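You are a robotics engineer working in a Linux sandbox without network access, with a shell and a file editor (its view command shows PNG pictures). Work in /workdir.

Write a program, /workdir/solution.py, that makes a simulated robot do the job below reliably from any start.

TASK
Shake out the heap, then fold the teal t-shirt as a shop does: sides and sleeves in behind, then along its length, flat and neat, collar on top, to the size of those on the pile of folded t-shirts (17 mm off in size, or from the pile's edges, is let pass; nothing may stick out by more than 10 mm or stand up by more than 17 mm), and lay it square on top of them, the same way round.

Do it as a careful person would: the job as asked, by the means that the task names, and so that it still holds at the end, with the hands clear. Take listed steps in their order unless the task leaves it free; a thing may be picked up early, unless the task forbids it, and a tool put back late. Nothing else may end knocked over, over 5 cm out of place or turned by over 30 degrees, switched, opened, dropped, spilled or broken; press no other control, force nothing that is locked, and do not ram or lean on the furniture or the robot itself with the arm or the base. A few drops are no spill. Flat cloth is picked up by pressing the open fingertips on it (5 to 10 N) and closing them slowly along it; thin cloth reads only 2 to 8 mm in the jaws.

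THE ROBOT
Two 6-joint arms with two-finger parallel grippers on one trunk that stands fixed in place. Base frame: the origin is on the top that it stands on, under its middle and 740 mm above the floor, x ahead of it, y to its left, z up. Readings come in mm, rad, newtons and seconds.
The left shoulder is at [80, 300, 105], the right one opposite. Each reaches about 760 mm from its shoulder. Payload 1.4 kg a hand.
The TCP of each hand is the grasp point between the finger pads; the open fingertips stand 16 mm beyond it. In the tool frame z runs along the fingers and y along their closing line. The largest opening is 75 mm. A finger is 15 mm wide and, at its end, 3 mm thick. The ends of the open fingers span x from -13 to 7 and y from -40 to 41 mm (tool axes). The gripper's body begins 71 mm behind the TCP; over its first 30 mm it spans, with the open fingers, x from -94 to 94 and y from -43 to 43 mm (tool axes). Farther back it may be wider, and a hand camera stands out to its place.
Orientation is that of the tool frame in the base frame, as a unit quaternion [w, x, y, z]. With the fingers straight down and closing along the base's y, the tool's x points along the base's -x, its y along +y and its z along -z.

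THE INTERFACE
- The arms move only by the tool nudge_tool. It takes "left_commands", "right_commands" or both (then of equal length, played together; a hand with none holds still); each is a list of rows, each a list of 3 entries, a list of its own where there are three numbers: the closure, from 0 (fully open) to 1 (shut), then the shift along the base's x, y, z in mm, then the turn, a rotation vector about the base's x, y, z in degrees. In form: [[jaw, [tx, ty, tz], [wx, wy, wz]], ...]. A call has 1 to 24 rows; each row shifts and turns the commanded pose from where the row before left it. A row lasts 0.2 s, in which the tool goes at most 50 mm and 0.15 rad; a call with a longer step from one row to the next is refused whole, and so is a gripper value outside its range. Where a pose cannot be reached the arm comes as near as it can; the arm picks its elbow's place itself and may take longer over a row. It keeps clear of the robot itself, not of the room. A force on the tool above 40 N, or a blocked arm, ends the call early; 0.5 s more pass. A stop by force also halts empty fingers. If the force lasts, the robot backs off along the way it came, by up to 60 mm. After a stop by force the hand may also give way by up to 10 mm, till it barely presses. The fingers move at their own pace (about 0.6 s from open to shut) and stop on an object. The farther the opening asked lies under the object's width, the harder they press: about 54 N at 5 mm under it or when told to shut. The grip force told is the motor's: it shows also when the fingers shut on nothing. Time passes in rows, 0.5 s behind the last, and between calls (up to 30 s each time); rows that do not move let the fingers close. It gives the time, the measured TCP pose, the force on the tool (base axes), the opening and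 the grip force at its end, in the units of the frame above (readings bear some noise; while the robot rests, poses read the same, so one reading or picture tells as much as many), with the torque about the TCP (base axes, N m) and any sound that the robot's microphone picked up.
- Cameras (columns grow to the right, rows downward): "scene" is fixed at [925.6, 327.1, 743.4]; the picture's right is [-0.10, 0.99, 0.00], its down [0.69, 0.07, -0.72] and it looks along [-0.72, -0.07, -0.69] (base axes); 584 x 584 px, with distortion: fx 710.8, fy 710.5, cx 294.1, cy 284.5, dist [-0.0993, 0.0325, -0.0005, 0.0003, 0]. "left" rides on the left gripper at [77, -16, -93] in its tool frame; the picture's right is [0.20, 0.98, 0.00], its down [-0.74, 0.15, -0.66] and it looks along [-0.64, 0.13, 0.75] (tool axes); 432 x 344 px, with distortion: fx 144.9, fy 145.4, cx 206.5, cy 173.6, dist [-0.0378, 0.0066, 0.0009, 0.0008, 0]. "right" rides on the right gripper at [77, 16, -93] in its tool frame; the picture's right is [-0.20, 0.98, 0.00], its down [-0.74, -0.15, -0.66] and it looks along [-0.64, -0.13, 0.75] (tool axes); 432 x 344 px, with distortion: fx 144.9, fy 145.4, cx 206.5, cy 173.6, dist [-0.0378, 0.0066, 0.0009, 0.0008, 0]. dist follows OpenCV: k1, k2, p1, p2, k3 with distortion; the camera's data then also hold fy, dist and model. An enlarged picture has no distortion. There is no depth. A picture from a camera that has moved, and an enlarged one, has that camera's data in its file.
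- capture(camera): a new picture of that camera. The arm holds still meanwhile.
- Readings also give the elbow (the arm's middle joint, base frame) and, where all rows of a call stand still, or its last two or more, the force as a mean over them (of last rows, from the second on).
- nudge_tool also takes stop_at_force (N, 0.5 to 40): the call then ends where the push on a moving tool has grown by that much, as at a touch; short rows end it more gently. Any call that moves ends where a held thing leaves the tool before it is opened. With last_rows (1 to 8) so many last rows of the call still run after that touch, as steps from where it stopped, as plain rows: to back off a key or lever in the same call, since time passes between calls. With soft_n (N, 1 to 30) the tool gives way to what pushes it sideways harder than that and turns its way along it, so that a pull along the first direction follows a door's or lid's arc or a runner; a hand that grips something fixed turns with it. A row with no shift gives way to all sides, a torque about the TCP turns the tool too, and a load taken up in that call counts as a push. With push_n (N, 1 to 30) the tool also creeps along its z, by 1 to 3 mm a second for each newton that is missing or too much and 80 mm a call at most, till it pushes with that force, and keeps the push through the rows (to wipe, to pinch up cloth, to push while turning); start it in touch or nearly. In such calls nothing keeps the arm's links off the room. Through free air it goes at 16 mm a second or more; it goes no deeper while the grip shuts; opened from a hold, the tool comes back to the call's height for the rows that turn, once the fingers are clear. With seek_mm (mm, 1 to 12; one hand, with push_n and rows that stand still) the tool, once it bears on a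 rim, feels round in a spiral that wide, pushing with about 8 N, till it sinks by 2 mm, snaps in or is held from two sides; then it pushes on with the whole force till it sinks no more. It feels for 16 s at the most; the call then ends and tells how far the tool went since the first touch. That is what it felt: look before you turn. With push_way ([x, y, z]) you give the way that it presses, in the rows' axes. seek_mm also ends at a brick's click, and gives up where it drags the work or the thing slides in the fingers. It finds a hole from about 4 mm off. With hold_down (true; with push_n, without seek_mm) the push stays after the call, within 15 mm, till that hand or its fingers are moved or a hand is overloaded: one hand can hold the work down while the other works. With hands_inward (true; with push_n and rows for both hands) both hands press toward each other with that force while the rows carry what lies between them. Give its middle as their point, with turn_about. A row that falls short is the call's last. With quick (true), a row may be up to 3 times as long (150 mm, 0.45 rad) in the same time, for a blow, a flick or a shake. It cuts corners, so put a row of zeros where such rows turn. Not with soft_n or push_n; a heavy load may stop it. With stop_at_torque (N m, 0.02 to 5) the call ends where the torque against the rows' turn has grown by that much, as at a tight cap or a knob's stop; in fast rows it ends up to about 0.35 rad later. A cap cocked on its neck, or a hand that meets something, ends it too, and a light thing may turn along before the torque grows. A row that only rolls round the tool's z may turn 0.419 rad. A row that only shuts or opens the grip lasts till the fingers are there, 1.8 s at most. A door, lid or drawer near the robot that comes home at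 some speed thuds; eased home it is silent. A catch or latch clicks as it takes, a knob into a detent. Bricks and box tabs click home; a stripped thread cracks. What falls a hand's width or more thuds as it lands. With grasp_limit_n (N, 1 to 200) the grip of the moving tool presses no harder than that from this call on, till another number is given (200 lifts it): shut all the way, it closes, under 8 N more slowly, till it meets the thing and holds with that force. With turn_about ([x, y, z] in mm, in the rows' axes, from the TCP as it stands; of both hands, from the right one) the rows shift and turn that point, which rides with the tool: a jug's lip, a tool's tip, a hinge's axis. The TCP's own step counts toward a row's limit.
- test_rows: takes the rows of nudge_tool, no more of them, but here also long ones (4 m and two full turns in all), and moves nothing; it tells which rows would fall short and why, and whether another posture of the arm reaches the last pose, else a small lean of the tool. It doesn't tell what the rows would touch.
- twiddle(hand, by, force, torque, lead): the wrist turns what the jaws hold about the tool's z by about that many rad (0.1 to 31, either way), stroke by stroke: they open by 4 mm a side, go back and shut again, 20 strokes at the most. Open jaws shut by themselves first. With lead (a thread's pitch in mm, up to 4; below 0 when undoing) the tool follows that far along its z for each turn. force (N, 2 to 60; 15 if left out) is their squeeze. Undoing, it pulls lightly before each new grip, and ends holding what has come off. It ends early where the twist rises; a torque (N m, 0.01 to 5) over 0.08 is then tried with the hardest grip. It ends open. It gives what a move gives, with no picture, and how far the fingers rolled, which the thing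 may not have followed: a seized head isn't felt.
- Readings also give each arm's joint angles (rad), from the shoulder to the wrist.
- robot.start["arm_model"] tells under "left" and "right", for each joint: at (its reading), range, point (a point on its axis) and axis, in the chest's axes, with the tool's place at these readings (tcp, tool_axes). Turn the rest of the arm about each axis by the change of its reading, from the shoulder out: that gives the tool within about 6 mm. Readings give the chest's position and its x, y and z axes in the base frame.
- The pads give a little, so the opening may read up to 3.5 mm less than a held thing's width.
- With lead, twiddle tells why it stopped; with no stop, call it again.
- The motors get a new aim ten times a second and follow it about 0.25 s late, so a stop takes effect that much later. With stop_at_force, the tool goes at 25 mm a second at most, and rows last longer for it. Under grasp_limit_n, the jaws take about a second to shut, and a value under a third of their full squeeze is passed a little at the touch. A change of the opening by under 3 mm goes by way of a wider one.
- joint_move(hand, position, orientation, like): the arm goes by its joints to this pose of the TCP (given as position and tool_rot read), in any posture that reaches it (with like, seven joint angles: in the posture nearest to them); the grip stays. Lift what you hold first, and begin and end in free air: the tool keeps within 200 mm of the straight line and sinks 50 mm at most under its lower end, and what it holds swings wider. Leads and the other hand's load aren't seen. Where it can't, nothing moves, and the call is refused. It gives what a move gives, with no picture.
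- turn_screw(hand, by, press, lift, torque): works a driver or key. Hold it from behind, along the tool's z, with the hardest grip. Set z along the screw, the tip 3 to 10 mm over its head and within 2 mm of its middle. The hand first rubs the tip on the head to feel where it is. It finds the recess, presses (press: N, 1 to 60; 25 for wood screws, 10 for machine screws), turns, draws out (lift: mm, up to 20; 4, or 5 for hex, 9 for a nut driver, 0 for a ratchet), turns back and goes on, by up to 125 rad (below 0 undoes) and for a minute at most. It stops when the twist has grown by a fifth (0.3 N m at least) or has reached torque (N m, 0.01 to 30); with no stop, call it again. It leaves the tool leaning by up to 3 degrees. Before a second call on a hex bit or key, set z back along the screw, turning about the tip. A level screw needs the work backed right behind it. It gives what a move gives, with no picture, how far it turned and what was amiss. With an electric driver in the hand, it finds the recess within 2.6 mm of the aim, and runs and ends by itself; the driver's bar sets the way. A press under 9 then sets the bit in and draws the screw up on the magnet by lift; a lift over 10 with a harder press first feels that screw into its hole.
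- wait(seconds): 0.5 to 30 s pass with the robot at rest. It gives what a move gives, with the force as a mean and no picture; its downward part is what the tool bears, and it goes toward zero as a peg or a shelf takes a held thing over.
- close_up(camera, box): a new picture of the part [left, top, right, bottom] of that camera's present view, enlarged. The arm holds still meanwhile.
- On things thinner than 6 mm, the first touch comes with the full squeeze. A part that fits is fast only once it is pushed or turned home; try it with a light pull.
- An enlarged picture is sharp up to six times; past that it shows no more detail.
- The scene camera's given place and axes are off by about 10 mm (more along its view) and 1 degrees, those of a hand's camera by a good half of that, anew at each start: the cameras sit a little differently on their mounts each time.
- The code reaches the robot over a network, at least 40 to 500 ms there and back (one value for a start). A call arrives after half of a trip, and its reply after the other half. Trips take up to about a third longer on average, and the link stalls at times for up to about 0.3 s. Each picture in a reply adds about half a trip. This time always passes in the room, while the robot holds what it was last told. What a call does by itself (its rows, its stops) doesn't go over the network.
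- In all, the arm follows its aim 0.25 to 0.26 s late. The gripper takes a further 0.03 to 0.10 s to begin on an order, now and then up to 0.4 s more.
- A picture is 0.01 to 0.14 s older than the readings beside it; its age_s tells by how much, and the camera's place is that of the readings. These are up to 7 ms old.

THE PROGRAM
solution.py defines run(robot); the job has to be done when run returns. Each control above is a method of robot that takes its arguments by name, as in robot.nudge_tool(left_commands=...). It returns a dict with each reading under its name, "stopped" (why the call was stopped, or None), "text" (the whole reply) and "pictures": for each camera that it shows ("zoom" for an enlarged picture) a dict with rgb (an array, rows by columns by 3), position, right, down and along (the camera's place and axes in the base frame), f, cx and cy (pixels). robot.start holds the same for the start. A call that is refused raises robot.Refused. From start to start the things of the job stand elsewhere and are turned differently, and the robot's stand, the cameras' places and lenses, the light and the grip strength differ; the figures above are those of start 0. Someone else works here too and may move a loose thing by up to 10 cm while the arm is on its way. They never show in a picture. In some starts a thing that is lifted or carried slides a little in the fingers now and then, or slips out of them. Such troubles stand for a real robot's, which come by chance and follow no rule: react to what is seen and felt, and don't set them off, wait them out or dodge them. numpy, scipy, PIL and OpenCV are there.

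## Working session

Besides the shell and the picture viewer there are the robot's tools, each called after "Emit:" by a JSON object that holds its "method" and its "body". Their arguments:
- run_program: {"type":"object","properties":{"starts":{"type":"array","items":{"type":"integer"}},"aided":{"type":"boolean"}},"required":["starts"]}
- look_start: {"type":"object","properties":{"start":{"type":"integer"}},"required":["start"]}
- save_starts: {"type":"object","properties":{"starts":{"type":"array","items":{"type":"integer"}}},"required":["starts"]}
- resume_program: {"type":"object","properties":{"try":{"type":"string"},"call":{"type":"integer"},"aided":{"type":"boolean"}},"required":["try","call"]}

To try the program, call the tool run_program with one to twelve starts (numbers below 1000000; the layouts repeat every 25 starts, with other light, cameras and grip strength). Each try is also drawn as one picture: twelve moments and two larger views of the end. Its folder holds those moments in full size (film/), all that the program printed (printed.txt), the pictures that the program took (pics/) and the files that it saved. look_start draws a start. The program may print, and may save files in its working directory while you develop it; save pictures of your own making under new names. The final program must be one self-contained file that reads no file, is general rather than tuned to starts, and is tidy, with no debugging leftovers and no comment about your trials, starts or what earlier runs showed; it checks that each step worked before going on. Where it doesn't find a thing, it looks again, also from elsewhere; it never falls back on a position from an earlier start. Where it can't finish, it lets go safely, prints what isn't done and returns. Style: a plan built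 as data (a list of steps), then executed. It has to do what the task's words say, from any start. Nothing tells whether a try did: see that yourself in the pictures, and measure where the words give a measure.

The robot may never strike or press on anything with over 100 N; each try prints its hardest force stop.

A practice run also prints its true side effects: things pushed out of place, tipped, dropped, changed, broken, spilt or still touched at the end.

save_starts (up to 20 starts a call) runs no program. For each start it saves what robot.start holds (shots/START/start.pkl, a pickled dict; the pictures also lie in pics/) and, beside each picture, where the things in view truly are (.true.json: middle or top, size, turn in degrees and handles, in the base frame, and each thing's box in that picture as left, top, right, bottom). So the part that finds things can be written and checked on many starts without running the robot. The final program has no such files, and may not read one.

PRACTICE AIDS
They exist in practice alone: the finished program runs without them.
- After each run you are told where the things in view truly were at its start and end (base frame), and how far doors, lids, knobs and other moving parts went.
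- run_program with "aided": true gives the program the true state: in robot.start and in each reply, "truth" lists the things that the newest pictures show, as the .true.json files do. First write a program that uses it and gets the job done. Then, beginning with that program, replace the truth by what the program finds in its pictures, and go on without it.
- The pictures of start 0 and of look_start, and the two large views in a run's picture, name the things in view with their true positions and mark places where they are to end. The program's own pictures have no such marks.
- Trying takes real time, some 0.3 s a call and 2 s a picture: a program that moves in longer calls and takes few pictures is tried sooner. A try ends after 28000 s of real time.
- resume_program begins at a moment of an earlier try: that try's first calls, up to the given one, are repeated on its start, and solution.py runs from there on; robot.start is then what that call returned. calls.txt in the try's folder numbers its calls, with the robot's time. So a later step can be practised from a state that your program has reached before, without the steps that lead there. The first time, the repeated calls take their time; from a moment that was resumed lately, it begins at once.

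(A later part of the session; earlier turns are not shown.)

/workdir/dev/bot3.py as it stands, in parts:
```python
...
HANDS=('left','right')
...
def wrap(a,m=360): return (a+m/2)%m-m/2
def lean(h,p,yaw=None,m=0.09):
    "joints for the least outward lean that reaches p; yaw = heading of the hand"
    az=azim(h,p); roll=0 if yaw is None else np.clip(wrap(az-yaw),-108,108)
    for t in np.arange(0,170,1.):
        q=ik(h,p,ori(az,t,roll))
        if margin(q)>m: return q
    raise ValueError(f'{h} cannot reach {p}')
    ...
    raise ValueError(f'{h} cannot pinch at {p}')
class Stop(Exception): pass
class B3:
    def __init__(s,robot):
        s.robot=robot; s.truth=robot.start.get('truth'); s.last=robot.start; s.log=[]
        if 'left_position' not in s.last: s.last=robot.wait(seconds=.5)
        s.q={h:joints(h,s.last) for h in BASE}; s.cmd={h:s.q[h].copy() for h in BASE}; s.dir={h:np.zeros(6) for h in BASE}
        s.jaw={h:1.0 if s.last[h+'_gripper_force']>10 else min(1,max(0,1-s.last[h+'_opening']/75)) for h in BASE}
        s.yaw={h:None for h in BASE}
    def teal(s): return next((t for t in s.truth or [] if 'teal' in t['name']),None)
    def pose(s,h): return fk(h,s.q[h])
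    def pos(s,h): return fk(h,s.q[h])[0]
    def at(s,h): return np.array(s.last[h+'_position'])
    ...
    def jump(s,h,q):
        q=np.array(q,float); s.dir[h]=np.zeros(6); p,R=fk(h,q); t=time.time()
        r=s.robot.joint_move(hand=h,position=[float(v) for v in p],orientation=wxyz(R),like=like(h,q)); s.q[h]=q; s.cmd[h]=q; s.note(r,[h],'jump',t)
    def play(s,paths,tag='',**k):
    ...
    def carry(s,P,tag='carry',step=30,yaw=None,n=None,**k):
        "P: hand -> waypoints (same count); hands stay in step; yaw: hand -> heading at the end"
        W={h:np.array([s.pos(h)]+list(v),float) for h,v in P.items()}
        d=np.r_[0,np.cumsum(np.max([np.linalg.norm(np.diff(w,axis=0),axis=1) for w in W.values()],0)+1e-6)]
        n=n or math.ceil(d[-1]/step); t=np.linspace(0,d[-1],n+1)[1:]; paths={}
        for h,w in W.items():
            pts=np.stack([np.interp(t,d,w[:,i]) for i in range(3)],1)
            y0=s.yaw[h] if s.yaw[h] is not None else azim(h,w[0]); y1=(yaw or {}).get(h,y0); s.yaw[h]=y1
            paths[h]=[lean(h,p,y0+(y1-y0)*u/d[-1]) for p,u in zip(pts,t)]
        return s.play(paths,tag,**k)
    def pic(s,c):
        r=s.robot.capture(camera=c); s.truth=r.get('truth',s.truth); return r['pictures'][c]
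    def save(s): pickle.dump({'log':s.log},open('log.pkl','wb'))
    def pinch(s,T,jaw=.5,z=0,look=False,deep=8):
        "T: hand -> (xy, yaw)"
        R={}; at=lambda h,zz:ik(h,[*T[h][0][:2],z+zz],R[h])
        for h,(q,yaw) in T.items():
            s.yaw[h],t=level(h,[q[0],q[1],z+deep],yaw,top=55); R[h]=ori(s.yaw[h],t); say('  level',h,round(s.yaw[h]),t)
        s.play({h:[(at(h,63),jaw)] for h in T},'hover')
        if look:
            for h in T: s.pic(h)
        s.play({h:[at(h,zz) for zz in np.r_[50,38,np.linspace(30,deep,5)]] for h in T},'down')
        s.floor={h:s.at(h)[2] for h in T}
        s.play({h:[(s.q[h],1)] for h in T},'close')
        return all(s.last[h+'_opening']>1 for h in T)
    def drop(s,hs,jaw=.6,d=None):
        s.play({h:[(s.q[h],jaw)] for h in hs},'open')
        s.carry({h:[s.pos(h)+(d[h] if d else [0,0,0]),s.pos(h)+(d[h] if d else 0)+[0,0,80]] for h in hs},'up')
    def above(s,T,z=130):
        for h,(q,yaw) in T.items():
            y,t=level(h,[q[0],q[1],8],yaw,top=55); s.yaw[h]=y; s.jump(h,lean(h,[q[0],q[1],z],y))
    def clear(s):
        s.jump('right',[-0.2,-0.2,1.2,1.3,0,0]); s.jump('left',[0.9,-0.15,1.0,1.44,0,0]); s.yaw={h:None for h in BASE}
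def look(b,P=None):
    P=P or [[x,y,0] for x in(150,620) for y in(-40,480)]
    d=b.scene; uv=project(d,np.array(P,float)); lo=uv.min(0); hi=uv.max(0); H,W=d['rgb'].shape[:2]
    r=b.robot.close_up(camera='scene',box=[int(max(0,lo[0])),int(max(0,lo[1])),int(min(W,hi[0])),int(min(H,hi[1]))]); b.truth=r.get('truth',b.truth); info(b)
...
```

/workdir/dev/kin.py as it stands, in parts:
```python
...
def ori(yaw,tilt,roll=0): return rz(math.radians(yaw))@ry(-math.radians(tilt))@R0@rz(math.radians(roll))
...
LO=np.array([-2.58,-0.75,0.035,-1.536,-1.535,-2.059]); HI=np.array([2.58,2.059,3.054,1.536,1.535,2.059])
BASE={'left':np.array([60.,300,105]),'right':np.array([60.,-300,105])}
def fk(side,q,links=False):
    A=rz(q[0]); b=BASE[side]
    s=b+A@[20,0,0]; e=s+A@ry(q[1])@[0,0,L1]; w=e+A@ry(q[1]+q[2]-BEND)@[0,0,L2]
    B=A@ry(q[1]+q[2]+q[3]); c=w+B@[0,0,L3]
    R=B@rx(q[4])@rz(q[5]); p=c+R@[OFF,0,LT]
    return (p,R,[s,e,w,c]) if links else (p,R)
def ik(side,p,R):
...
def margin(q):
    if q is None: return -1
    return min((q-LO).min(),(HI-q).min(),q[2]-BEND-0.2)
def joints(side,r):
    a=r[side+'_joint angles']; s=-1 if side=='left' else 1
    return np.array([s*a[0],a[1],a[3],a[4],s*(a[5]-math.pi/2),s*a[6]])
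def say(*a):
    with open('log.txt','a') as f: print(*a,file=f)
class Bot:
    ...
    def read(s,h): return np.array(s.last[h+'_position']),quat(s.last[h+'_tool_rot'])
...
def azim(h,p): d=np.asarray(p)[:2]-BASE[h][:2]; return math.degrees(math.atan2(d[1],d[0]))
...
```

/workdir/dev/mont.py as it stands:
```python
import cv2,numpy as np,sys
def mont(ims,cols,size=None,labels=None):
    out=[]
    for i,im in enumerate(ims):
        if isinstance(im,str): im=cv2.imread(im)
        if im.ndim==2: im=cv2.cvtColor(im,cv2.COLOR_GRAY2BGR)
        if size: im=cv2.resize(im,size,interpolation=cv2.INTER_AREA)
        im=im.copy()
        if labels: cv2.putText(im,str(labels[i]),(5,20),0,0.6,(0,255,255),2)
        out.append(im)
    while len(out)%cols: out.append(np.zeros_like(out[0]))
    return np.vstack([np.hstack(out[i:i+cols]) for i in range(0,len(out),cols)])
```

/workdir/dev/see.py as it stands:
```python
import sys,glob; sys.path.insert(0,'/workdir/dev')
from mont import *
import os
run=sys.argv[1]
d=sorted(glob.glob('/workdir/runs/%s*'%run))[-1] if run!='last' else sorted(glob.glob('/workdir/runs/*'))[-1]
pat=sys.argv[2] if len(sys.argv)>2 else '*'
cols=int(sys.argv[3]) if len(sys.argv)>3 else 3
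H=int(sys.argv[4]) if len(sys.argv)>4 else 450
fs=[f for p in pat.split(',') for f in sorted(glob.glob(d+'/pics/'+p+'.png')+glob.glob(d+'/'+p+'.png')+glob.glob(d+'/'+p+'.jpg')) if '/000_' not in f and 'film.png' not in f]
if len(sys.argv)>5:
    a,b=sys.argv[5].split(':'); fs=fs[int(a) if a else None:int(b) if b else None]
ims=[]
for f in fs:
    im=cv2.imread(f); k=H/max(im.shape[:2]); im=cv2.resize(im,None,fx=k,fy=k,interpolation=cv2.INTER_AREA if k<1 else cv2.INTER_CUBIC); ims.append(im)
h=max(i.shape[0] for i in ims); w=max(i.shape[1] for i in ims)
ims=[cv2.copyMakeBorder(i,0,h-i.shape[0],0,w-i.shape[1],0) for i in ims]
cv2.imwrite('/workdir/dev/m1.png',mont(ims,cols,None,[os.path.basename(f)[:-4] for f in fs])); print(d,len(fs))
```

```bash
cd /workdir; cat > dev/fitcol.py <<'EOF'
import sys,re; sys.path.insert(0,'/workdir/dev')
from bot3 import *
from scipy.optimize import minimize
data=[]; why=set()
for s in (8,12):
    q0,out=pickle.load(open(f'/workdir/runs/016_start{s}/tests.pkl','rb'))
    for Q,d,t in out:
        m=re.findall(r'\(row (\d+): ([^;]*);',t); why|={w for _,w in m}
        at=lambda k:{h:q0[h]+(Q[h]-q0[h])*k/8 for h in HANDS}
        if not m: data.append((at(8),0)); continue
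        k=min(int(a) for a,_ in m)
        if any('other arm' in w for a,w in m if int(a)==k): data.append((at(k),1))
        data.append((at(k-1),0))
print(why,len(data),sum(l for _,l in data))
def balls(h,q):
    p,R,(s,e,w,c)=fk(h,q,True); sg=-1 if h=='left' else 1
    P=[*np.linspace(s,e,6)[2:],*np.linspace(e,w,7)[1:],c]+[p+R@v for v in([0,0,-150],[0,0,-100],[70,0,-90],[-70,0,-90],[0,0,-45],[0,0,0],[85,16*sg,-100])]
    return np.array(P)
grp=np.array([0,0,0,1,2,2,2,2,2,3,4,5,6,7,8,9,10,11])
D=np.array([np.linalg.norm(balls('left',Q['left'])[:,None]-balls('right',Q['right'])[None],axis=2) for Q,_ in data]); y=np.array([l for _,l in data])
def gap(r): r=r[grp]; return (D-r[:,None]-r[None]).reshape(len(D),-1).min(1)
def loss(r): g=gap(r); return np.sum(np.logaddexp(0,np.where(y,g,-g)/5))+.003*np.sum((r-45)**2)
r=minimize(loss,np.full(12,45.),method='Powell').x; g=gap(r); print(r.round(),'err',np.sum((g<0)!=y),np.sort(g[y==1])[-12:].round(),np.sort(g[y==0])[:12].round())
for T in ({'left':[572,88,130],'right':[232,70,130]},{'left':[572,88,20],'right':[232,70,20]},{'left':[474,200,20],'right':[286,200,20]}):
    B=[balls(h,lean(h,T[h])) for h in HANDS]; G=np.linalg.norm(B[0][:,None]-B[1][None],axis=2)-r[grp][:,None]-r[grp][None]; print(G.min().round(),np.unravel_index(G.argmin(),G.shape))
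EOF
python dev/fitcol.py
```

```text
{'the arm would meet the other arm', "the arm would meet the robot's body"} 768 248
[77. 45. 48. 60. 71. 26. 12. 17. 34. 13. 35. 13.] err 112 [28. 29. 32. 33. 34. 35. 36. 39. 42. 50. 52. 57.] [-36. -33. -32. -32. -30. -28. -28. -27. -24. -22. -21. -20.]
1.0 (np.int64(2), np.int64(14))
-37.0 (np.int64(2), np.int64(10))
-47.0 (np.int64(2), np.int64(10))
```

```bash
cd /workdir; cat > solution.py <<'EOF'
import sys,os; sys.path.insert(0,'/workdir/dev')
from bot3 import *
def run(robot):
    b=B3(robot); rng=np.random.default_rng(int(os.getcwd().split('start')[-1])); out=[]
    def pts(h,q):
        p,R,L=fk(h,q,True); L=L+[p]; return np.concatenate([np.linspace(a,c,8) for a,c in zip(L,L[1:])])
    dist=lambda Q:np.linalg.norm(pts('left',Q['left'])[:,None]-pts('right',Q['right'])[None],axis=2).min()
    while len(out)<200:
        Q={}; z=rng.choice([20,20,60,150,300,400])
        for h in HANDS:
            p=[rng.uniform(150,620),rng.uniform(-300,350),z]; Q[h]=ik(h,p,ori(azim(h,p)+rng.uniform(-50,50),rng.uniform(0,40)+z/8,rng.uniform(-70,70)))
        if min(margin(q) for q in Q.values())<.05 or not 30<dist(Q)<130: continue
        at=lambda u:{h:b.q[h]+(Q[h]-b.q[h])*u for h in HANDS}
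        u0=next(u for u in np.linspace(0,1,41) if dist(at(u))<230)
        U=np.r_[np.linspace(0,u0,5),np.linspace(u0,1,21)[1:]]
        args={}
        for h in HANDS:
            P=[fk(h,at(u)[h]) for u in U]
            args[h+'_commands']=[[0.5,[float(v) for v in c[0]-a[0]],[float(v) for v in Rot.from_matrix(c[1]@a[1].T).as_rotvec(degrees=True)]] for a,c in zip(P,P[1:])]
        try: r=robot.test_rows(**args); t=r['text']
        except robot.Refused as e: t='REFUSED '+str(e)
        out.append(([at(u) for u in U],t))
    pickle.dump(out,open('tests.pkl','wb'))
EOF
```

```text
(no output)
```

Emit:
{"method": "run_program", "body": {"starts": [8,12], "aided": true}}

```text
start 8: the program ran to its end; ended at 50 s after 200 calls; force stops 0; side effects: none; picture: runs/017_start8/film.png
truly, at the start (base frame, mm): teal t-shirt middle [490.0, 146.0, 32.0], its own corners (two of the hem, then the upper outer ends) [[430.0, 198.0, 1.0], [488.0, 154.0, 1.0], [455.0, 42.0, 1.0], [505.0, 239.0, 1.0]], the middle of its top edge [533.0, 71.0, 5.0], 20% lying open; folded orange t-shirt middle [278.0, -161.0, 31.0], turned 44.0 degrees; folded blue t-shirt middle [270.0, -155.0, 10.0], turned 42.0 degrees; lid middle [212.0, 622.0, 126.0], turned 45.0 degrees; pickle crock middle [212.0, 622.0, 61.0], turned 45.0 degrees; stone mortar middle [99.0, 523.0, 45.0], turned 45.0 degrees
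truly, at the end (base frame, mm): teal t-shirt middle [490.0, 146.0, 32.0], its own corners (two of the hem, then the upper outer ends) [[430.0, 198.0, 1.0], [488.0, 154.0, 1.0], [455.0, 42.0, 1.0], [505.0, 239.0, 1.0]], the middle of its top edge [533.0, 71.0, 5.0], 20% lying open; folded orange t-shirt middle [278.0, -161.0, 31.0], turned 44.0 degrees; folded blue t-shirt middle [270.0, -155.0, 10.0], turned 42.0 degrees; lid middle [212.0, 622.0, 126.0], turned 45.0 degrees; pickle crock middle [212.0, 622.0, 61.0], turned 45.0 degrees; stone mortar middle [99.0, 523.0, 45.0], turned 45.0 degrees

start 12: the program ran to its end; ended at 67 s after 200 calls; force stops 0; side effects: none; picture: runs/017_start12/film.png
truly, at the start (base frame, mm): teal t-shirt middle [490.0, 146.0, 32.0], its own corners (two of the hem, then the upper outer ends) [[430.0, 198.0, 1.0], [488.0, 154.0, 1.0], [455.0, 42.0, 1.0], [505.0, 239.0, 1.0]], the middle of its top edge [533.0, 71.0, 5.0], 20% lying open; folded orange t-shirt middle [208.0, -90.0, 31.0], turned 48.0 degrees; folded blue t-shirt middle [195.0, -86.0, 10.0], turned 46.0 degrees; lid middle [212.0, 622.0, 126.0], turned 45.0 degrees; pickle crock middle [212.0, 622.0, 61.0], turned 45.0 degrees; stone mortar middle [99.0, 523.0, 45.0], turned 45.0 degrees
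truly, at the end (base frame, mm): teal t-shirt middle [490.0, 146.0, 32.0], its own corners (two of the hem, then the upper outer ends) [[430.0, 198.0, 1.0], [488.0, 154.0, 1.0], [455.0, 42.0, 1.0], [505.0, 239.0, 1.0]], the middle of its top edge [533.0, 71.0, 5.0], 20% lying open; folded orange t-shirt middle [208.0, -90.0, 31.0], turned 48.0 degrees; folded blue t-shirt middle [195.0, -86.0, 10.0], turned 46.0 degrees; lid middle [212.0, 622.0, 126.0], turned 45.0 degrees; pickle crock middle [212.0, 622.0, 61.0], turned 45.0 degrees; stone mortar middle [99.0, 523.0, 45.0], turned 45.0 degrees
```

```bash
cd /workdir; cat > dev/fitcol.py <<'EOF'
import sys,re; sys.path.insert(0,'/workdir/dev')
from bot3 import *
from scipy.optimize import minimize
data=[]; body=[]
for s in (8,12):
    for Qs,t in pickle.load(open(f'/workdir/runs/017_start{s}/tests.pkl','rb')):
        m=re.findall(r'\(row (\d+): ([^;]*);',t)
        if not m: data.append((Qs[-1],0)); continue
        k=min(int(a) for a,_ in m)
        if any('other arm' in w for a,w in m if int(a)==k): data.append((Qs[k],1))
        else: body.append((Qs[k],t[:5]))
        data.append((Qs[k-1],0))
print(len(data),sum(l for _,l in data),len(body))
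def balls(h,q):
    p,R,(s,e,w,c)=fk(h,q,True); sg=-1 if h=='left' else 1
    P=[*np.linspace(s,e,6)[2:],*np.linspace(e,w,7)[1:],c]+[p+R@v for v in([0,0,-150],[0,0,-100],[70,0,-90],[-70,0,-90],[0,0,-45],[0,0,0],[85,16*sg,-100])]
    return np.array(P)
grp=np.array([0,0,0,1,2,2,2,2,2,3,4,5,6,7,8,9,10,11])
D=np.array([np.linalg.norm(balls('left',Q['left'])[:,None]-balls('right',Q['right'])[None],axis=2) for Q,_ in data]); y=np.array([l for _,l in data])
def gap(r,T=0):
    r=r[grp]; G=(D-r[:,None]-r[None]).reshape(len(D),-1); m=G.min(1)
    return m if not T else m-T*np.log(np.exp(-(G-m[:,None])/T).sum(1))
r=np.full(12,50.)
for T in (8,3,1):
    def loss(r): g=gap(r,T); return np.sum(np.logaddexp(0,np.where(y,g,-g)/6))+.002*np.sum((r-45)**2)
    r=minimize(loss,r,method='L-BFGS-B').x
g=gap(r); print(r.round(),np.percentile(g[y==1],[5,25,50,75,90,95,99]).round(),np.percentile(g[y==0],[1,5,25,50]).round())
for Q,t in body[:8]: print(t,[np.array(fk(h,Q[h],True)[2][1:]).round().tolist() for h in HANDS if h[0]==t[0]])
EOF
python dev/fitcol.py
```

```text
632 232 1
[48. 77. 24. 14. 65. 20.  4. -3. 22. 16. 13.  8.] [-20.  -7.  -0.   8.  15.  23.  34.] [-66. -41.   1.  10.]
left  [[[-21.0, 266.0, 346.0], [211.0, 363.0, 323.0], [214.0, 364.0, 249.0]]]
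```

```bash
cd /workdir; python - <<'EOF'
s=open('dev/bot3.py').read()
s=s.replace('''class Stop(Exception): pass''','''RADII=np.array([48,48,48,72,28,28,28,28,28,40,62,25,25,15,22,16,13,12.])
def balls(h,q):
    p,R,(s,e,w,c)=fk(h,q,True); sg=-1 if h=='left' else 1
    return np.vstack([np.linspace(s,e,6)[2:],np.linspace(e,w,7)[1:],c,p+np.array([[0,0,-150],[0,0,-100],[70,0,-90],[-70,0,-90],[0,0,-45],[0,0,0],[85,16*sg,-100]])@R.T])
def gap(A,B): return (np.linalg.norm(A[:,None]-B[None],axis=2)-RADII[:,None]-RADII).min()
def stances(h,p,yaw,top=55):
    "ways to stand at p with a level closing line: (cost, heading, tilt, balls)"
    az=azim(h,p); d=0 if yaw is None else wrap(yaw-az,180); out=[]
    for e in range(-90,91,10):
        if abs(d+e)>100: continue
        for t in range(0,43,3):
            R=ori(az+d+e,t); Q=[ik(h,[p[0],p[1],p[2]+z],R) for z in(0,top)]
            if min(map(margin,Q))>.06: out.append((abs(e)*(.3 if yaw is None else 1)+.4*t,az+d+e,t,balls(h,Q[0])))
    if not out: raise ValueError(f'{h} cannot pinch at {p}')
    return sorted(out,key=lambda v:v[0])
def choose(T,z):
    S={h:stances(h,[q[0],q[1],z],yaw) for h,(q,yaw) in T.items()}
    if len(S)==1: return {h:v[0][1:3] for h,v in S.items()}
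    best=(1e9,)
    for a in S['left'][:80]:
        for c in S['right'][:80]:
            if a[0]+c[0]>=best[0]: break
            g=gap(a[3],c[3]); v=a[0]+c[0]+1.5*max(0,40-g)
            if v<best[0]: best=(v,a,c,g)
    say('  gap',round(best[3]))
    return {'left':best[1][1:3],'right':best[2][1:3]}
def least(h,p,roll,lo=0):
    az=azim(h,p)
    for t in range(lo,170):
        q=ik(h,p,ori(az,t,roll))
        if margin(q)>.09: return t,q
    return None,None
class Stop(Exception): pass''')
a=s.index("        n=n or math.ceil(d[-1]/step)"); b=s.index("    def pic(s,c):")
s=s[:a]+'''        n=n or math.ceil(d[-1]/step); t=np.linspace(0,d[-1],n+1)[1:]; X={}
        for h,w in W.items():
            pts=np.stack([np.interp(t,d,w[:,i]) for i in range(3)],1)
            y0=s.yaw[h] if s.yaw[h] is not None else azim(h,w[0]); y1=(yaw or {}).get(h,y0); s.yaw[h]=y1
            X[h]=[(p,np.clip(wrap(azim(h,p)-y0-(y1-y0)*u/d[-1]),-108,108)) for p,u in zip(pts,t)]
        paths={h:[] for h in W}; lo={h:round(math.degrees(math.acos(min(1,-s.pose(h)[1][2,2])))) for h in W}
        for i in range(n):
            opts={}
            for h in W:
                o=[least(h,*X[h][i],max(0,lo[h]+e)) for e in(-5,0,7)]; o=[v for v in o if v[1] is not None] or [least(h,*X[h][i])]
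                if o[0][1] is None: raise ValueError(f'{h} cannot reach {X[h][i]}')
                opts[h]=[(tt,q,balls(h,q)) for tt,q in o]
            if len(W)==2: pick=dict(zip(HANDS,min(((a,c) for a in opts['left'] for c in opts['right']),key=lambda v:v[0][0]+v[1][0]+4*max(0,45-gap(v[0][2],v[1][2])))))
            else: pick={h:o[0] for h,o in opts.items()}
            for h,(tt,q,_) in pick.items(): lo[h]=tt; paths[h].append(q)
        if len(W)==2: say('  gap',round(min(gap(balls('left',a),balls('right',c)) for a,c in zip(paths['left'],paths['right']))))
        return s.play(paths,tag,**k)
'''+s[b:]
a=s.index("    def pinch(s,T"); b=s.index("        s.play({h:[(at(h,63)")
s=s[:a]+'''    def pinch(s,T,jaw=.5,z=0,look=False,deep=8,far=True):
        "T: hand -> (xy, yaw)"
        C=choose(T,z+deep); R={h:ori(*C[h]) for h in T}; at=lambda h,zz:ik(h,[*T[h][0][:2],z+zz],R[h]); say('  stance',{h:np.round(v) for h,v in C.items()})
        for h in T:
            s.yaw[h]=C[h][0]; p=[*T[h][0][:2],z+120]
            if far: s.jump(h,least(h,p,wrap(azim(h,p)-C[h][0]),C[h][1])[1])
'''+s[b:]
a=s.index("    def above(s"); b=s.index("    def clear(s")
s=s[:a]+s[b:]
open('dev/bot3.py','w').write(s)
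EOF
cat > solution.py <<'EOF'
import sys,os; sys.path.insert(0,'/workdir/dev')
from bot3 import *
def run(robot):
    b=B3(robot); b.scene=pickle.load(open('/workdir/shots/8/start.pkl','rb'))['pictures']['scene']
    T={'left':([572,88],None),'right':([232,70],None)}
    if not b.pinch(T): return b.save()
    b.carry({'left':[[560,200,200],[420,380,400],[330,430,410]],'right':[[235,60,200],[300,20,400],[330,50,410]]},'lift',yaw={'left':20,'right':50}); look(b)
    b.carry({'left':[[215,430,380],[215,430,330],[480,430,75],[535,430,25]],'right':[[215,45,380],[215,45,330],[480,45,75],[535,45,25]]},'lay'); look(b)
    b.drop(HANDS); b.clear(); look(b); b.save()
EOF
time python dev/mock.py 013 20
```

```text
  gap 42
  stance {'left': array([-22.,  27.]), 'right': array([65., 
jump t=173.9 r0 | l 572,88,120 e 0,0,0 F -2,0,-2 op 3.0  [''
jump t=173.9 r0 | r 232,70,120 e 0,0,0 F 0,0,2 op 3.0  ['']
hover t=175.0 r0 | l 573,88,53 e 1,0,-10 F -2,0,-2 op 3.0 | 
down t=177.1 r0 | l 573,88,18 e 1,0,10 F -2,0,-2 op 3.0 | r 
close t=178.0 r0 | l 573,88,18 e 1,0,10 F -2,0,-2 op 3.0 | r
  gap 50
lift t=183.1 r0 | l 322,432,406 e -8,2,-4 F -2,0,-2 op 3.0 |
    [[[205,358,2],[219,60,2],[546,51,1],[514,376,1]],[603,22
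  gap 228
lay t=188.0 r0 | l 544,425,24 e 9,-5,-1 F -2,0,-2 op 3.0 | r
    [[[205,358,2],[219,60,2],[546,51,1],[514,376,1]],[603,22
open t=188.9 r0 | l 544,425,24 e 9,-5,-1 F -2,0,-2 op 3.0 | 
  gap 260
up t=190.2 r0 | l 533,434,115 e -2,4,10 F -2,0,-2 op 3.0 | r
jump t=190.2 r0 | r 345,-358,354 e 0,0,0 F 0,0,2 op 3.0  [''
jump t=190.2 r0 | l 232,516,381 e 0,0,0 F -2,0,-2 op 3.0  ['
    [[[205,358,2],[219,60,2],[546,51,1],[514,376,1]],[603,22
mock ok
real	0m0.446s
user	0m0.587s
sys	0m0.044s
```

Emit:
{"method": "resume_program", "body": {"try": "013_start8", "call": 87, "aided": true}}

```text
start 8: the program crashed; ended at 177 s after 2 calls; force stops 0; side effects: none; picture: runs/018_start8/film.png
truly, at the start (base frame, mm): teal t-shirt middle [490.0, 146.0, 32.0], its own corners (two of the hem, then the upper outer ends) [[430.0, 198.0, 1.0], [488.0, 154.0, 1.0], [455.0, 42.0, 1.0], [505.0, 239.0, 1.0]], the middle of its top edge [533.0, 71.0, 5.0], 20% lying open; folded orange t-shirt middle [278.0, -161.0, 31.0], turned 44.0 degrees; folded blue t-shirt middle [270.0, -155.0, 10.0], turned 42.0 degrees; lid middle [212.0, 622.0, 126.0], turned 45.0 degrees; pickle crock middle [212.0, 622.0, 61.0], turned 45.0 degrees; stone mortar middle [99.0, 523.0, 45.0], turned 45.0 degrees
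truly, at the end (base frame, mm): teal t-shirt middle [432.0, 222.0, 6.0], its own corners (two of the hem, then the upper outer ends) [[205.0, 358.0, 2.0], [219.0, 60.0, 2.0], [546.0, 51.0, 1.0], [514.0, 376.0, 1.0]], the middle of its top edge [603.0, 223.0, 8.0], 89% lying open; folded orange t-shirt middle [278.0, -161.0, 31.0], turned 44.0 degrees; folded blue t-shirt middle [270.0, -155.0, 10.0], turned 42.0 degrees
Traceback (most recent call last):
  File "solution.py", line 6, in run
    if not b.pinch(T): return b.save()
           ~~~~~~~^^^
  File "/workdir/dev/bot3.py", line 140, in pinch
    if far: s.jump(h,least(h,p,wrap(azim(h,p)-C[h][0]),C[h][1])[1])
            ~~~~~~^^^^^^^^^^^^^^^^^^^^^^^^^^^^^^^^^^^^^^^^^^^^^^^^^
  File "/workdir/dev/bot3.py", line 78, in jump
    r=s.robot.joint_move(hand=h,position=[float(v) for v in p],orientation=wxyz(R),like=like(h,q)); s.q[h]=q; s.cmd[h]=q; s.note(r,[h],'jump',t)
Refused: it found no way there; nothing moved
```

```bash
cd /workdir; cat runs/018_start8/log.txt; tail -1 runs/018_start8/calls.txt; python dev/see.py last '*zoom' 3 520
```

```text
  gap 42
  stance {'left': array([-22.,  27.]), 'right': array([65., 18.])}
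jump t=177.0 r2 | l 558,87,110 e -14,-1,-10 F -3,2,-2 op 37.6  
88 177.0 s joint_move
/workdir/runs/018_start8 1
```

View /workdir/dev/m1.png

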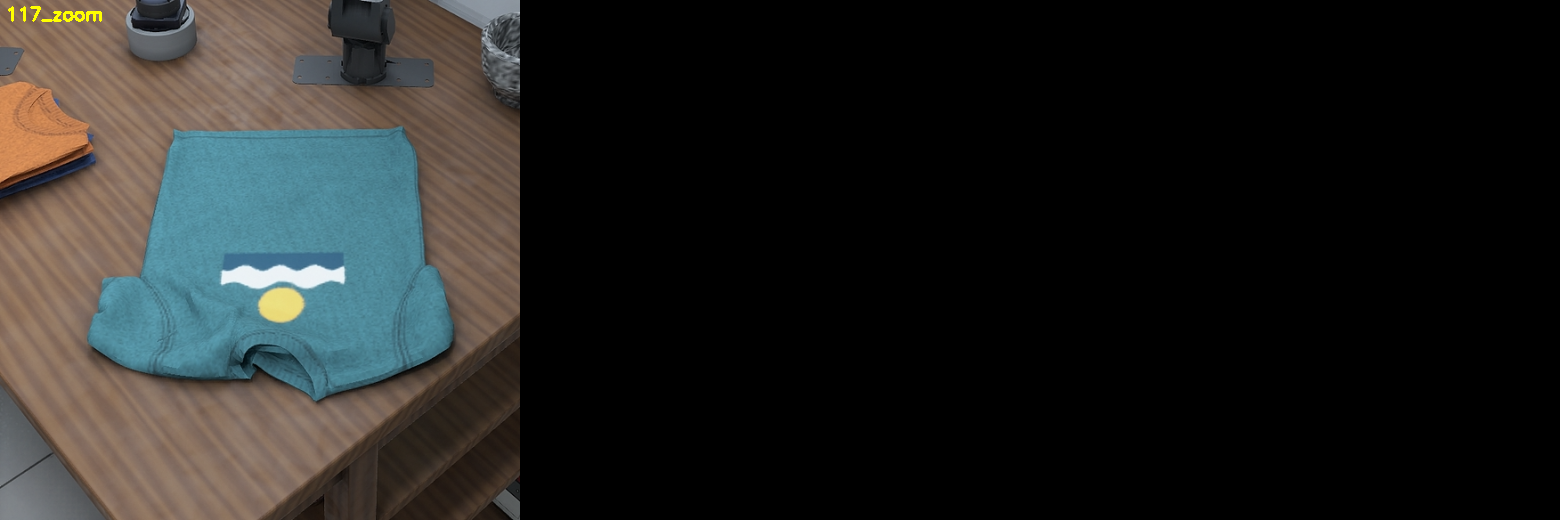

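```bash
cd /workdir; python - <<'EOF'
s=open('dev/bot3.py').read()
s=s.replace("out.append((abs(e)*(.3 if yaw is None else 1)+.4*t,az+d+e,t,balls(h,Q[0])))","out.append((abs(e)*(.3 if yaw is None else 1)+.4*t,az+d+e,t,balls(h,Q[0]),balls(h,Q[1])))")
s=s.replace("g=gap(a[3],c[3]);","g=min(gap(a[3],c[3]),gap(a[4],c[4]));")
s=s.replace('''        for h in T:
            s.yaw[h]=C[h][0]; p=[*T[h][0][:2],z+120]
            if far: s.jump(h,least(h,p,wrap(azim(h,p)-C[h][0]),C[h][1])[1])
''','''        Q={}
        for h in T:
            s.yaw[h]=C[h][0]; p=[*T[h][0][:2],z+105]; Q[h]=[least(h,p,wrap(azim(h,p)-C[h][0]),C[h][1])[1]]
        if far: s.play(Q,'over')
''')
s=s.replace("        s.yaw={h:None for h in BASE}\n    def teal","        s.yaw={h:None for h in BASE}\n    def sync(s):\n        for h in HANDS: s.jump(h,np.clip(s.q[h]+[0,-.02,0,0,0,0],LO+.03,HI-.03))\n    def teal")
s=s.replace("s.jump('right',[-0.2,-0.2,1.2,1.3,0,0]); s.jump('left',[0.9,-0.15,1.0,1.44,0,0]);","s.play({'right':[np.array([0.1,-0.2,1.2,1.3,0,0])],'left':[np.array([0.9,-0.15,1.0,1.44,0,0])]},'clear');")
open('dev/bot3.py','w').write(s)
EOF
sed -i "s/^    T={'left':(\[572/    b.sync(); T={'left':([572/" solution.py; python dev/mock.py 013 30 | head -8
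```

```text
jump t=173.9 r0 | l 339,169,444 e 0,0,0 F -2,0,-2 op 3.0  ['
jump t=173.9 r0 | r 335,-361,363 e 0,0,0 F 0,0,2 op 3.0  [''
  gap 42
  stance {'left': array([-22.,  27.]), 'right': array([65., 
over t=177.6 r0 | l 578,84,106 e 6,-4,1 F -2,0,-2 op 3.0 | r
hover t=178.7 r0 | l 573,86,53 e 1,-2,-10 F -2,0,-2 op 3.0 |
down t=180.8 r0 | l 574,90,18 e 2,2,10 F -2,0,-2 op 3.0 | r 
close t=181.7 r0 | l 574,90,18 e 2,2,10 F -2,0,-2 op 3.0 | rException ignored on flushing sys.stdout:
BrokenPipeError: [Errno 32] Broken pipe
```

Emit:
{"method": "resume_program", "body": {"try": "013_start8", "call": 87, "aided": true}}

```text
start 8: the program crashed; ended at 181 s after 3 calls; force stops 0; side effects: none; picture: runs/019_start8/film.png
truly, at the start (base frame, mm): teal t-shirt middle [490.0, 146.0, 32.0], its own corners (two of the hem, then the upper outer ends) [[430.0, 198.0, 1.0], [488.0, 154.0, 1.0], [455.0, 42.0, 1.0], [505.0, 239.0, 1.0]], the middle of its top edge [533.0, 71.0, 5.0], 20% lying open; folded orange t-shirt middle [278.0, -161.0, 31.0], turned 44.0 degrees; folded blue t-shirt middle [270.0, -155.0, 10.0], turned 42.0 degrees; lid middle [212.0, 622.0, 126.0], turned 45.0 degrees; pickle crock middle [212.0, 622.0, 61.0], turned 45.0 degrees; stone mortar middle [99.0, 523.0, 45.0], turned 45.0 degrees
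truly, at the end (base frame, mm): teal t-shirt middle [432.0, 222.0, 6.0], its own corners (two of the hem, then the upper outer ends) [[205.0, 358.0, 2.0], [219.0, 60.0, 2.0], [546.0, 51.0, 1.0], [514.0, 376.0, 1.0]], the middle of its top edge [603.0, 223.0, 8.0], 89% lying open; folded orange t-shirt middle [278.0, -161.0, 31.0], turned 44.0 degrees; folded blue t-shirt middle [270.0, -155.0, 10.0], turned 42.0 degrees
Traceback (most recent call last):
  File "solution.py", line 6, in run
    if not b.pinch(T): return b.save()
           ~~~~~~~^^^
  File "/workdir/dev/bot3.py", line 143, in pinch
    if far: s.play(Q,'over')
            ~~~~~~^^^^^^^^^^
  File "/workdir/dev/bot3.py", line 111, in play
    s.save(); raise Stop(r['stopped'])
              ^^^^^^^^^^^^^^^^^^^^^^^^
bot3.Stop: None
```

```bash
cd /workdir; cat runs/019_start8/log.txt; tail -1 runs/019_start8/calls.txt; python dev/see.py last '*zoom' 3 520 -3:
```

```text
jump t=176.2 r1 | l 348,169,436 e 6,0,-4 F 2,0,1 op 37.6  
jump t=177.2 r1 | r 338,-361,361 e 3,0,-3 F 0,0,2 op 37.1  
  gap 42
  stance {'left': array([-22.,  27.]), 'right': array([65., 24.])}
over t=181.0 r3 | l 565,85,125 e -7,-3,20 F -2,1,-1 op 37.6 | r 244,62,118 e 12,-8,13 F 0,1,2 op 37.1  ['left hand out of reach, approached as far as the arm can: row 15 (row 15: the arm would meet the other arm; short by 18.0 mm and 0.087 rad)', 'right hand out of reach, approached as far as the arm can: row 15 (row 15: the arm would meet the other arm; short by 23.0 mm and 0.052 rad)']
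90 181.0 s nudge_tool
/workdir/runs/019_start8 1
```

View /workdir/dev/m1.png

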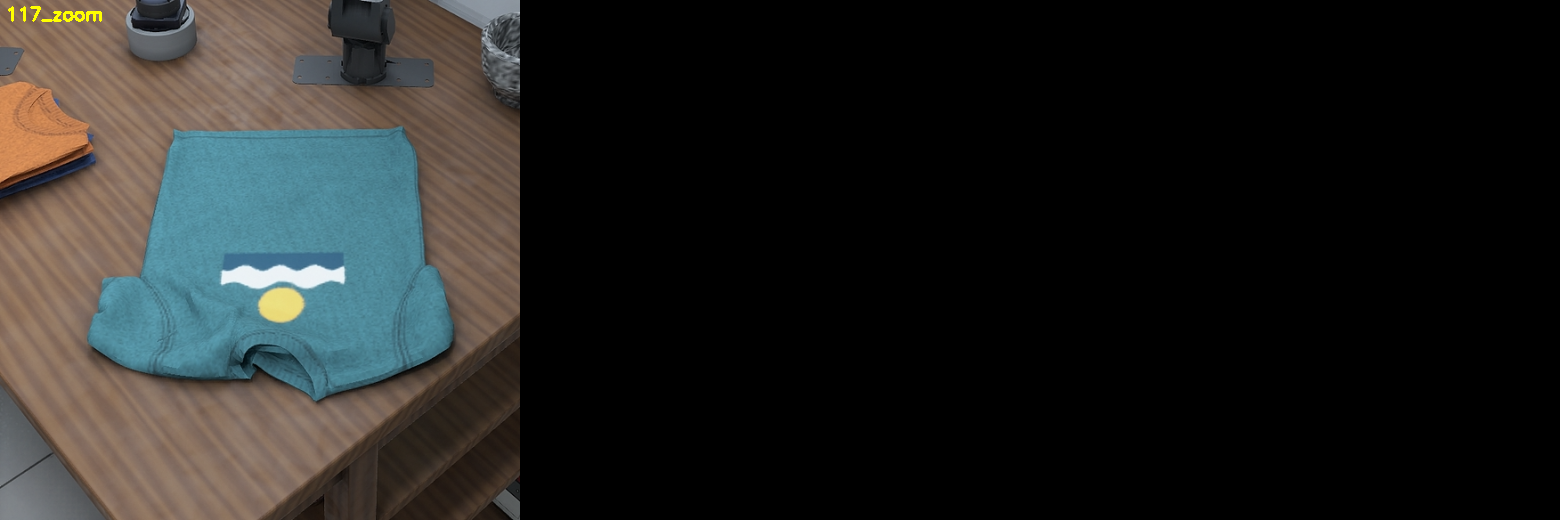

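```bash
cd /workdir; python - <<'EOF'
import sys; sys.path.insert(0,'dev')
from bot3 import *
L=pickle.load(open('runs/019_start8/log.pkl','rb'))['log'][-1]
for Q in (L['cmd'],{h:joints(h,L) for h in HANDS}):
    A,B=[balls(h,Q[h]) for h in HANDS]; G=np.linalg.norm(A[:,None]-B[None],axis=2)-RADII[:,None]-RADII
    print(G.min(),np.unravel_index(G.argmin(),G.shape)); 
    for h in HANDS: print(Q[h].round(2),np.array(fk(h,Q[h],True)[2]).round().tolist())
EOF
ls runs/019_start8/film | tail -3
```

```text
33.82539393487782 (np.int64(3), np.int64(14))
[-0.4   0.94  0.58  1.07 -0.01  0.02] [[78.0, 292.0, 105.0], [274.0, 209.0, 261.0], [497.0, 115.0, 334.0], [532.0, 100.0, 271.0]]
[ 1.14  0.32  1.58  0.84 -0.01  0.02] [[68.0, -282.0, 105.0], [103.0, -206.0, 356.0], [207.0, 22.0, 335.0], [219.0, 49.0, 267.0]]
44.10712961301377 (np.int64(3), np.int64(14))
[-0.39  0.88  0.6   1.12  0.   -0.09] [[78.0, 292.0, 105.0], [267.0, 214.0, 273.0], [487.0, 122.0, 354.0], [522.0, 108.0, 290.0]]
[ 1.1   0.28  1.55  0.88 -0.    0.01] [[69.0, -282.0, 105.0], [102.0, -217.0, 359.0], [217.0, 7.0, 354.0], [231.0, 35.0, 287.0]]
09_181s.png
10_181s.png
11_181s.png
```

```bash
cd /workdir; python -c "
import cv2
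im=cv2.imread('runs/019_start8/film.png'); print(im.shape); h=im.shape[0]; cv2.imwrite('dev/m1.png',im[int(h*.58):])"
```

```text
(1000, 1280, 3)
```

View /workdir/dev/m1.png

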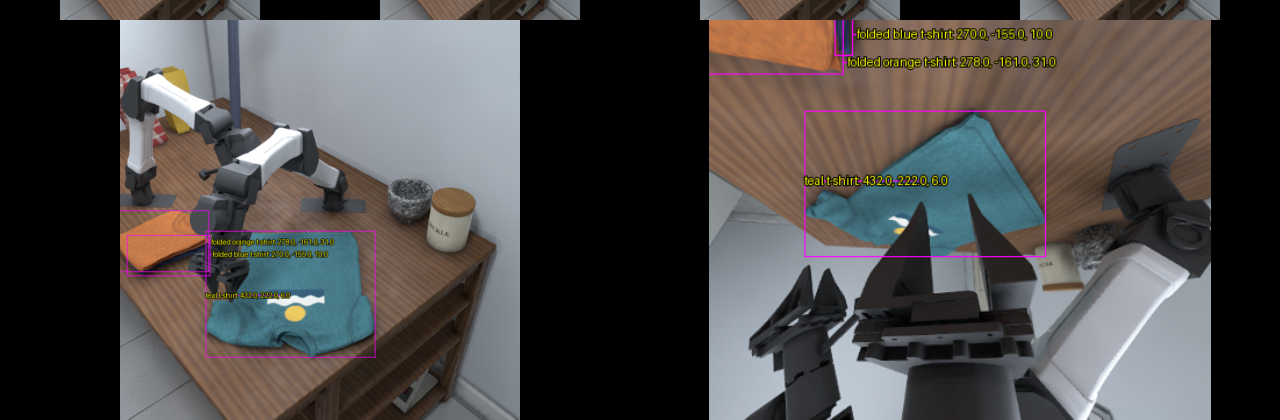

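```bash
cd /workdir; sed -i 's/1.5\*max(0,40-g)/1.5*max(0,70-g)/; s/4\*max(0,45-gap/4*max(0,70-gap/; s/\[:80\]/[:150]/' dev/bot3.py; python dev/mock.py 013 30 2>&1| sed -n 3,4p
```

```text
  gap 70
  stance {'left': array([-22.,  27.]), 'right': array([65., 
```

Emit:
{"method": "resume_program", "body": {"try": "013_start8", "call": 87, "aided": true}}

```text
start 8: the program ran to its end; ended at 203 s after 14 calls; force stops 0; side effects: none; picture: runs/020_start8/film.png
truly, at the start (base frame, mm): teal t-shirt middle [490.0, 146.0, 32.0], its own corners (two of the hem, then the upper outer ends) [[430.0, 198.0, 1.0], [488.0, 154.0, 1.0], [455.0, 42.0, 1.0], [505.0, 239.0, 1.0]], the middle of its top edge [533.0, 71.0, 5.0], 20% lying open; folded orange t-shirt middle [278.0, -161.0, 31.0], turned 44.0 degrees; folded blue t-shirt middle [270.0, -155.0, 10.0], turned 42.0 degrees; lid middle [212.0, 622.0, 126.0], turned 45.0 degrees; pickle crock middle [212.0, 622.0, 61.0], turned 45.0 degrees; stone mortar middle [99.0, 523.0, 45.0], turned 45.0 degrees
truly, at the end (base frame, mm): teal t-shirt middle [406.0, 257.0, 5.0], its own corners (two of the hem, then the upper outer ends) [[271.0, 19.0, 4.0], [550.0, 59.0, 2.0], [504.0, 384.0, 1.0], [284.0, 335.0, 1.0]], the middle of its top edge [399.0, 449.0, 2.0], 87% lying open; lid middle [212.0, 622.0, 126.0], turned 45.0 degrees; folded orange t-shirt middle [278.0, -161.0, 31.0], turned 44.0 degrees; pickle crock middle [212.0, 622.0, 61.0], turned 45.0 degrees; stone mortar middle [99.0, 523.0, 45.0], turned 45.0 degrees; folded blue t-shirt middle [270.0, -155.0, 10.0], turned 42.0 degrees
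```

```bash
cd /workdir; cat runs/020_start8/log.txt; tail -1 runs/020_start8/calls.txt; python dev/see.py last '*zoom' 3 520 -3:
```

```text
jump t=176.2 r1 | l 348,169,436 e 5,0,-4 F 2,0,1 op 37.6  
jump t=177.2 r1 | r 338,-361,361 e 3,0,-3 F 0,0,2 op 37.1  
  gap 70
  stance {'left': array([-22.,  27.]), 'right': array([65., 36.])}
over t=181.0 r4 | l 569,84,107 e -3,-4,2 F -4,2,-2 op 37.6 | r 226,68,106 e -6,-2,1 F -1,1,1 op 37.1  
hover t=182.2 r1 | l 568,89,68 e -4,1,5 F -1,0,0 op 37.6 | r 228,68,62 e -4,-2,-1 F 0,0,0 op 37.1  
down t=184.3 r10 | l 579,86,18 e 7,-2,10 F 2,-1,6 op 37.6 | r 239,81,29 e 7,11,21 F -2,-1,6 op 37.1  
close t=186.2 r15 | l 580,86,19 e 8,-2,11 F 2,-1,5 op 3.0 | r 239,84,28 e 7,14,20 F 0,-1,7 op 3.0  
  gap 69
lift t=191.5 r36 | l 327,420,408 e -3,-10,-2 F 1,-5,2 op 2.8 | r 326,66,406 e -4,16,-4 F -1,4,1 op 3.0  
    [[[328,53,115],[327,76,371],[372,402,347],[311,365,16]],[337,468,253],[[350,48,129],[333,483,307],[318,477,201],[320,52,147]]] 0.16 416.0
  gap 228
lay t=196.9 r39 | l 536,408,30 e 1,-22,4 F -6,-5,0 op 2.8 | r 531,62,32 e -4,17,7 F 1,3,0 op 3.0  
    [[[268,16,2],[525,54,5],[508,379,1],[284,334,1]],[401,447,2],[[536,55,9],[554,419,13],[231,391,9],[268,16,2]]] 0.84 28.0
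open t=198.4 r10 | l 544,420,31 e 9,-10,6 F -3,0,-1 op 29.9 | r 544,44,30 e 9,-1,5 F 1,0,1 op 29.8  
  gap 260
up t=200.1 r11 | l 535,432,105 e 0,2,0 F 0,0,-1 op 29.9 | r 539,46,102 e 4,1,-2 F 4,2,0 op 29.8  
clear t=203.0 r4 | r 348,-272,355 e -1,-1,2 F -1,0,2 op 29.8 | l 227,517,384 e -4,1,3 F 0,-1,3 op 29.9  
    [[[271,19,4],[550,59,2],[504,384,1],[284,335,1]],[399,449,2],[[553,55,13],[547,428,26],[231,391,9],[271,19,4]]] 0.87 33.0
101 203.2 s close_up
/workdir/runs/020_start8 3
```

View /workdir/dev/m1.png

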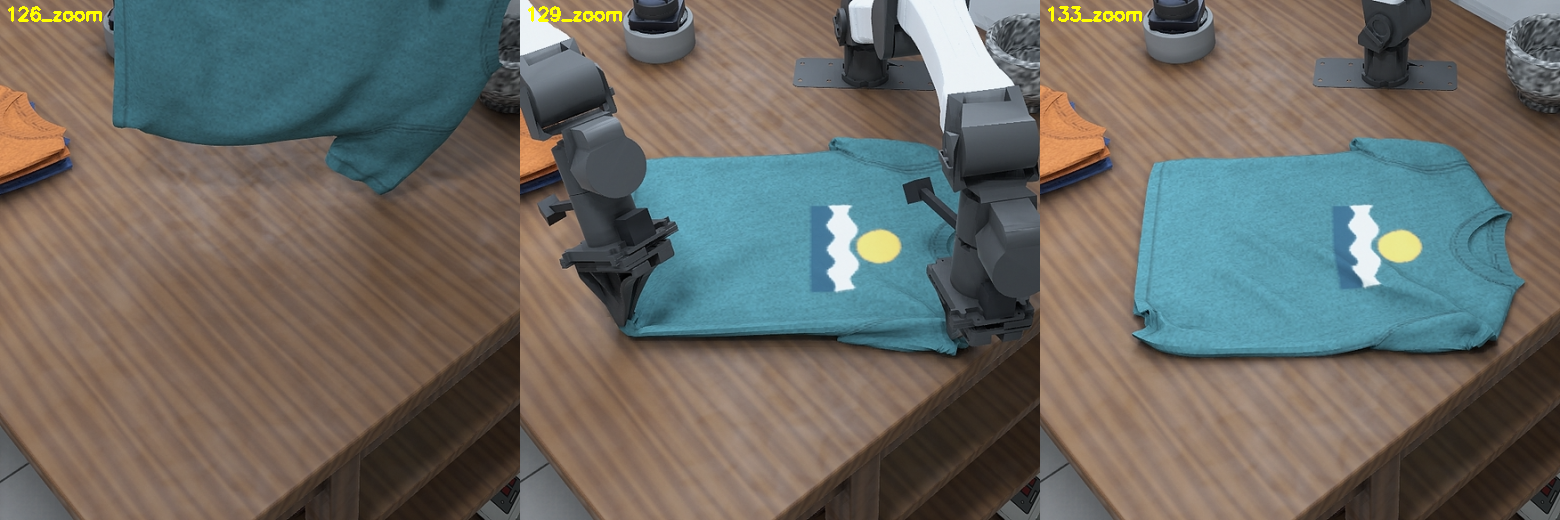

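```bash
cd /workdir; cat > solution.py <<'EOF'
import sys,os; sys.path.insert(0,'/workdir/dev')
from bot3 import *
def under(b,P,u,yaw,H=160):
    if not b.pinch({h:(P[h],yaw) for h in P}): raise SystemExit
    u=np.r_[u,0]; G={h:np.r_[P[h],0] for h in P}; Z=np.array([0,0,1.])
    b.carry({h:[G[h]+u*(H-15)+Z*H] for h in P},'lift',step=20); look(b)
    b.carry({h:[G[h]+u*(H-40)+Z*(H-25),G[h]+u*25+Z*50,G[h]+Z*24] for h in P},'lay',step=15); look(b)
    b.drop(HANDS,jaw=.5); b.clear(); look(b)
def run(robot):
    b=B3(robot); b.scene=pickle.load(open('/workdir/shots/8/start.pkl','rb'))['pictures']['scene']; b.sync()
    under(b,{'left':np.array([493,418.]),'right':np.array([516,68.])},np.array([-1,-.06]),3)
    under(b,{'left':np.array([306,408.]),'right':np.array([328,45.])},np.array([1,.06]),93)
    b.save()
EOF
python dev/mock.py 020 40 2>&1| grep -E "stance|gap|ok|Err"
```

```text
  gap 204
  stance {'left': array([3., 3.]), 'right': array([ 3., 39.]
  gap 244
  gap 247
  gap 268
  gap 170
  stance {'left': array([93.,  0.]), 'right': array([93.,  0
  gap 170
  gap 170
  gap 170
mock ok
```

Emit:
{"method": "resume_program", "body": {"try": "020_start8", "call": 101, "aided": true}}

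```text
start 8: the program ran to its end; ended at 250 s after 26 calls; force stops 0; side effects: none; picture: runs/021_start8/film.png
truly, at the start (base frame, mm): teal t-shirt middle [490.0, 146.0, 32.0], its own corners (two of the hem, then the upper outer ends) [[430.0, 198.0, 1.0], [488.0, 154.0, 1.0], [455.0, 42.0, 1.0], [505.0, 239.0, 1.0]], the middle of its top edge [533.0, 71.0, 5.0], 20% lying open; folded orange t-shirt middle [278.0, -161.0, 31.0], turned 44.0 degrees; folded blue t-shirt middle [270.0, -155.0, 10.0], turned 42.0 degrees; lid middle [212.0, 622.0, 126.0], turned 45.0 degrees; pickle crock middle [212.0, 622.0, 61.0], turned 45.0 degrees; stone mortar middle [99.0, 523.0, 45.0], turned 45.0 degrees
truly, at the end (base frame, mm): teal t-shirt middle [418.0, 263.0, 8.0], its own corners (two of the hem, then the upper outer ends) [[358.0, 21.0, 2.0], [516.0, 54.0, 2.0], [438.0, 385.0, 1.0], [398.0, 357.0, 1.0]], the middle of its top edge [390.0, 458.0, 2.0], 64% lying open; lid middle [212.0, 622.0, 126.0], turned 45.0 degrees; folded orange t-shirt middle [278.0, -161.0, 31.0], turned 44.0 degrees; pickle crock middle [212.0, 622.0, 61.0], turned 45.0 degrees; folded blue t-shirt middle [270.0, -155.0, 10.0], turned 42.0 degrees; stone mortar middle [99.0, 523.0, 45.0], turned 45.0 degrees
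```

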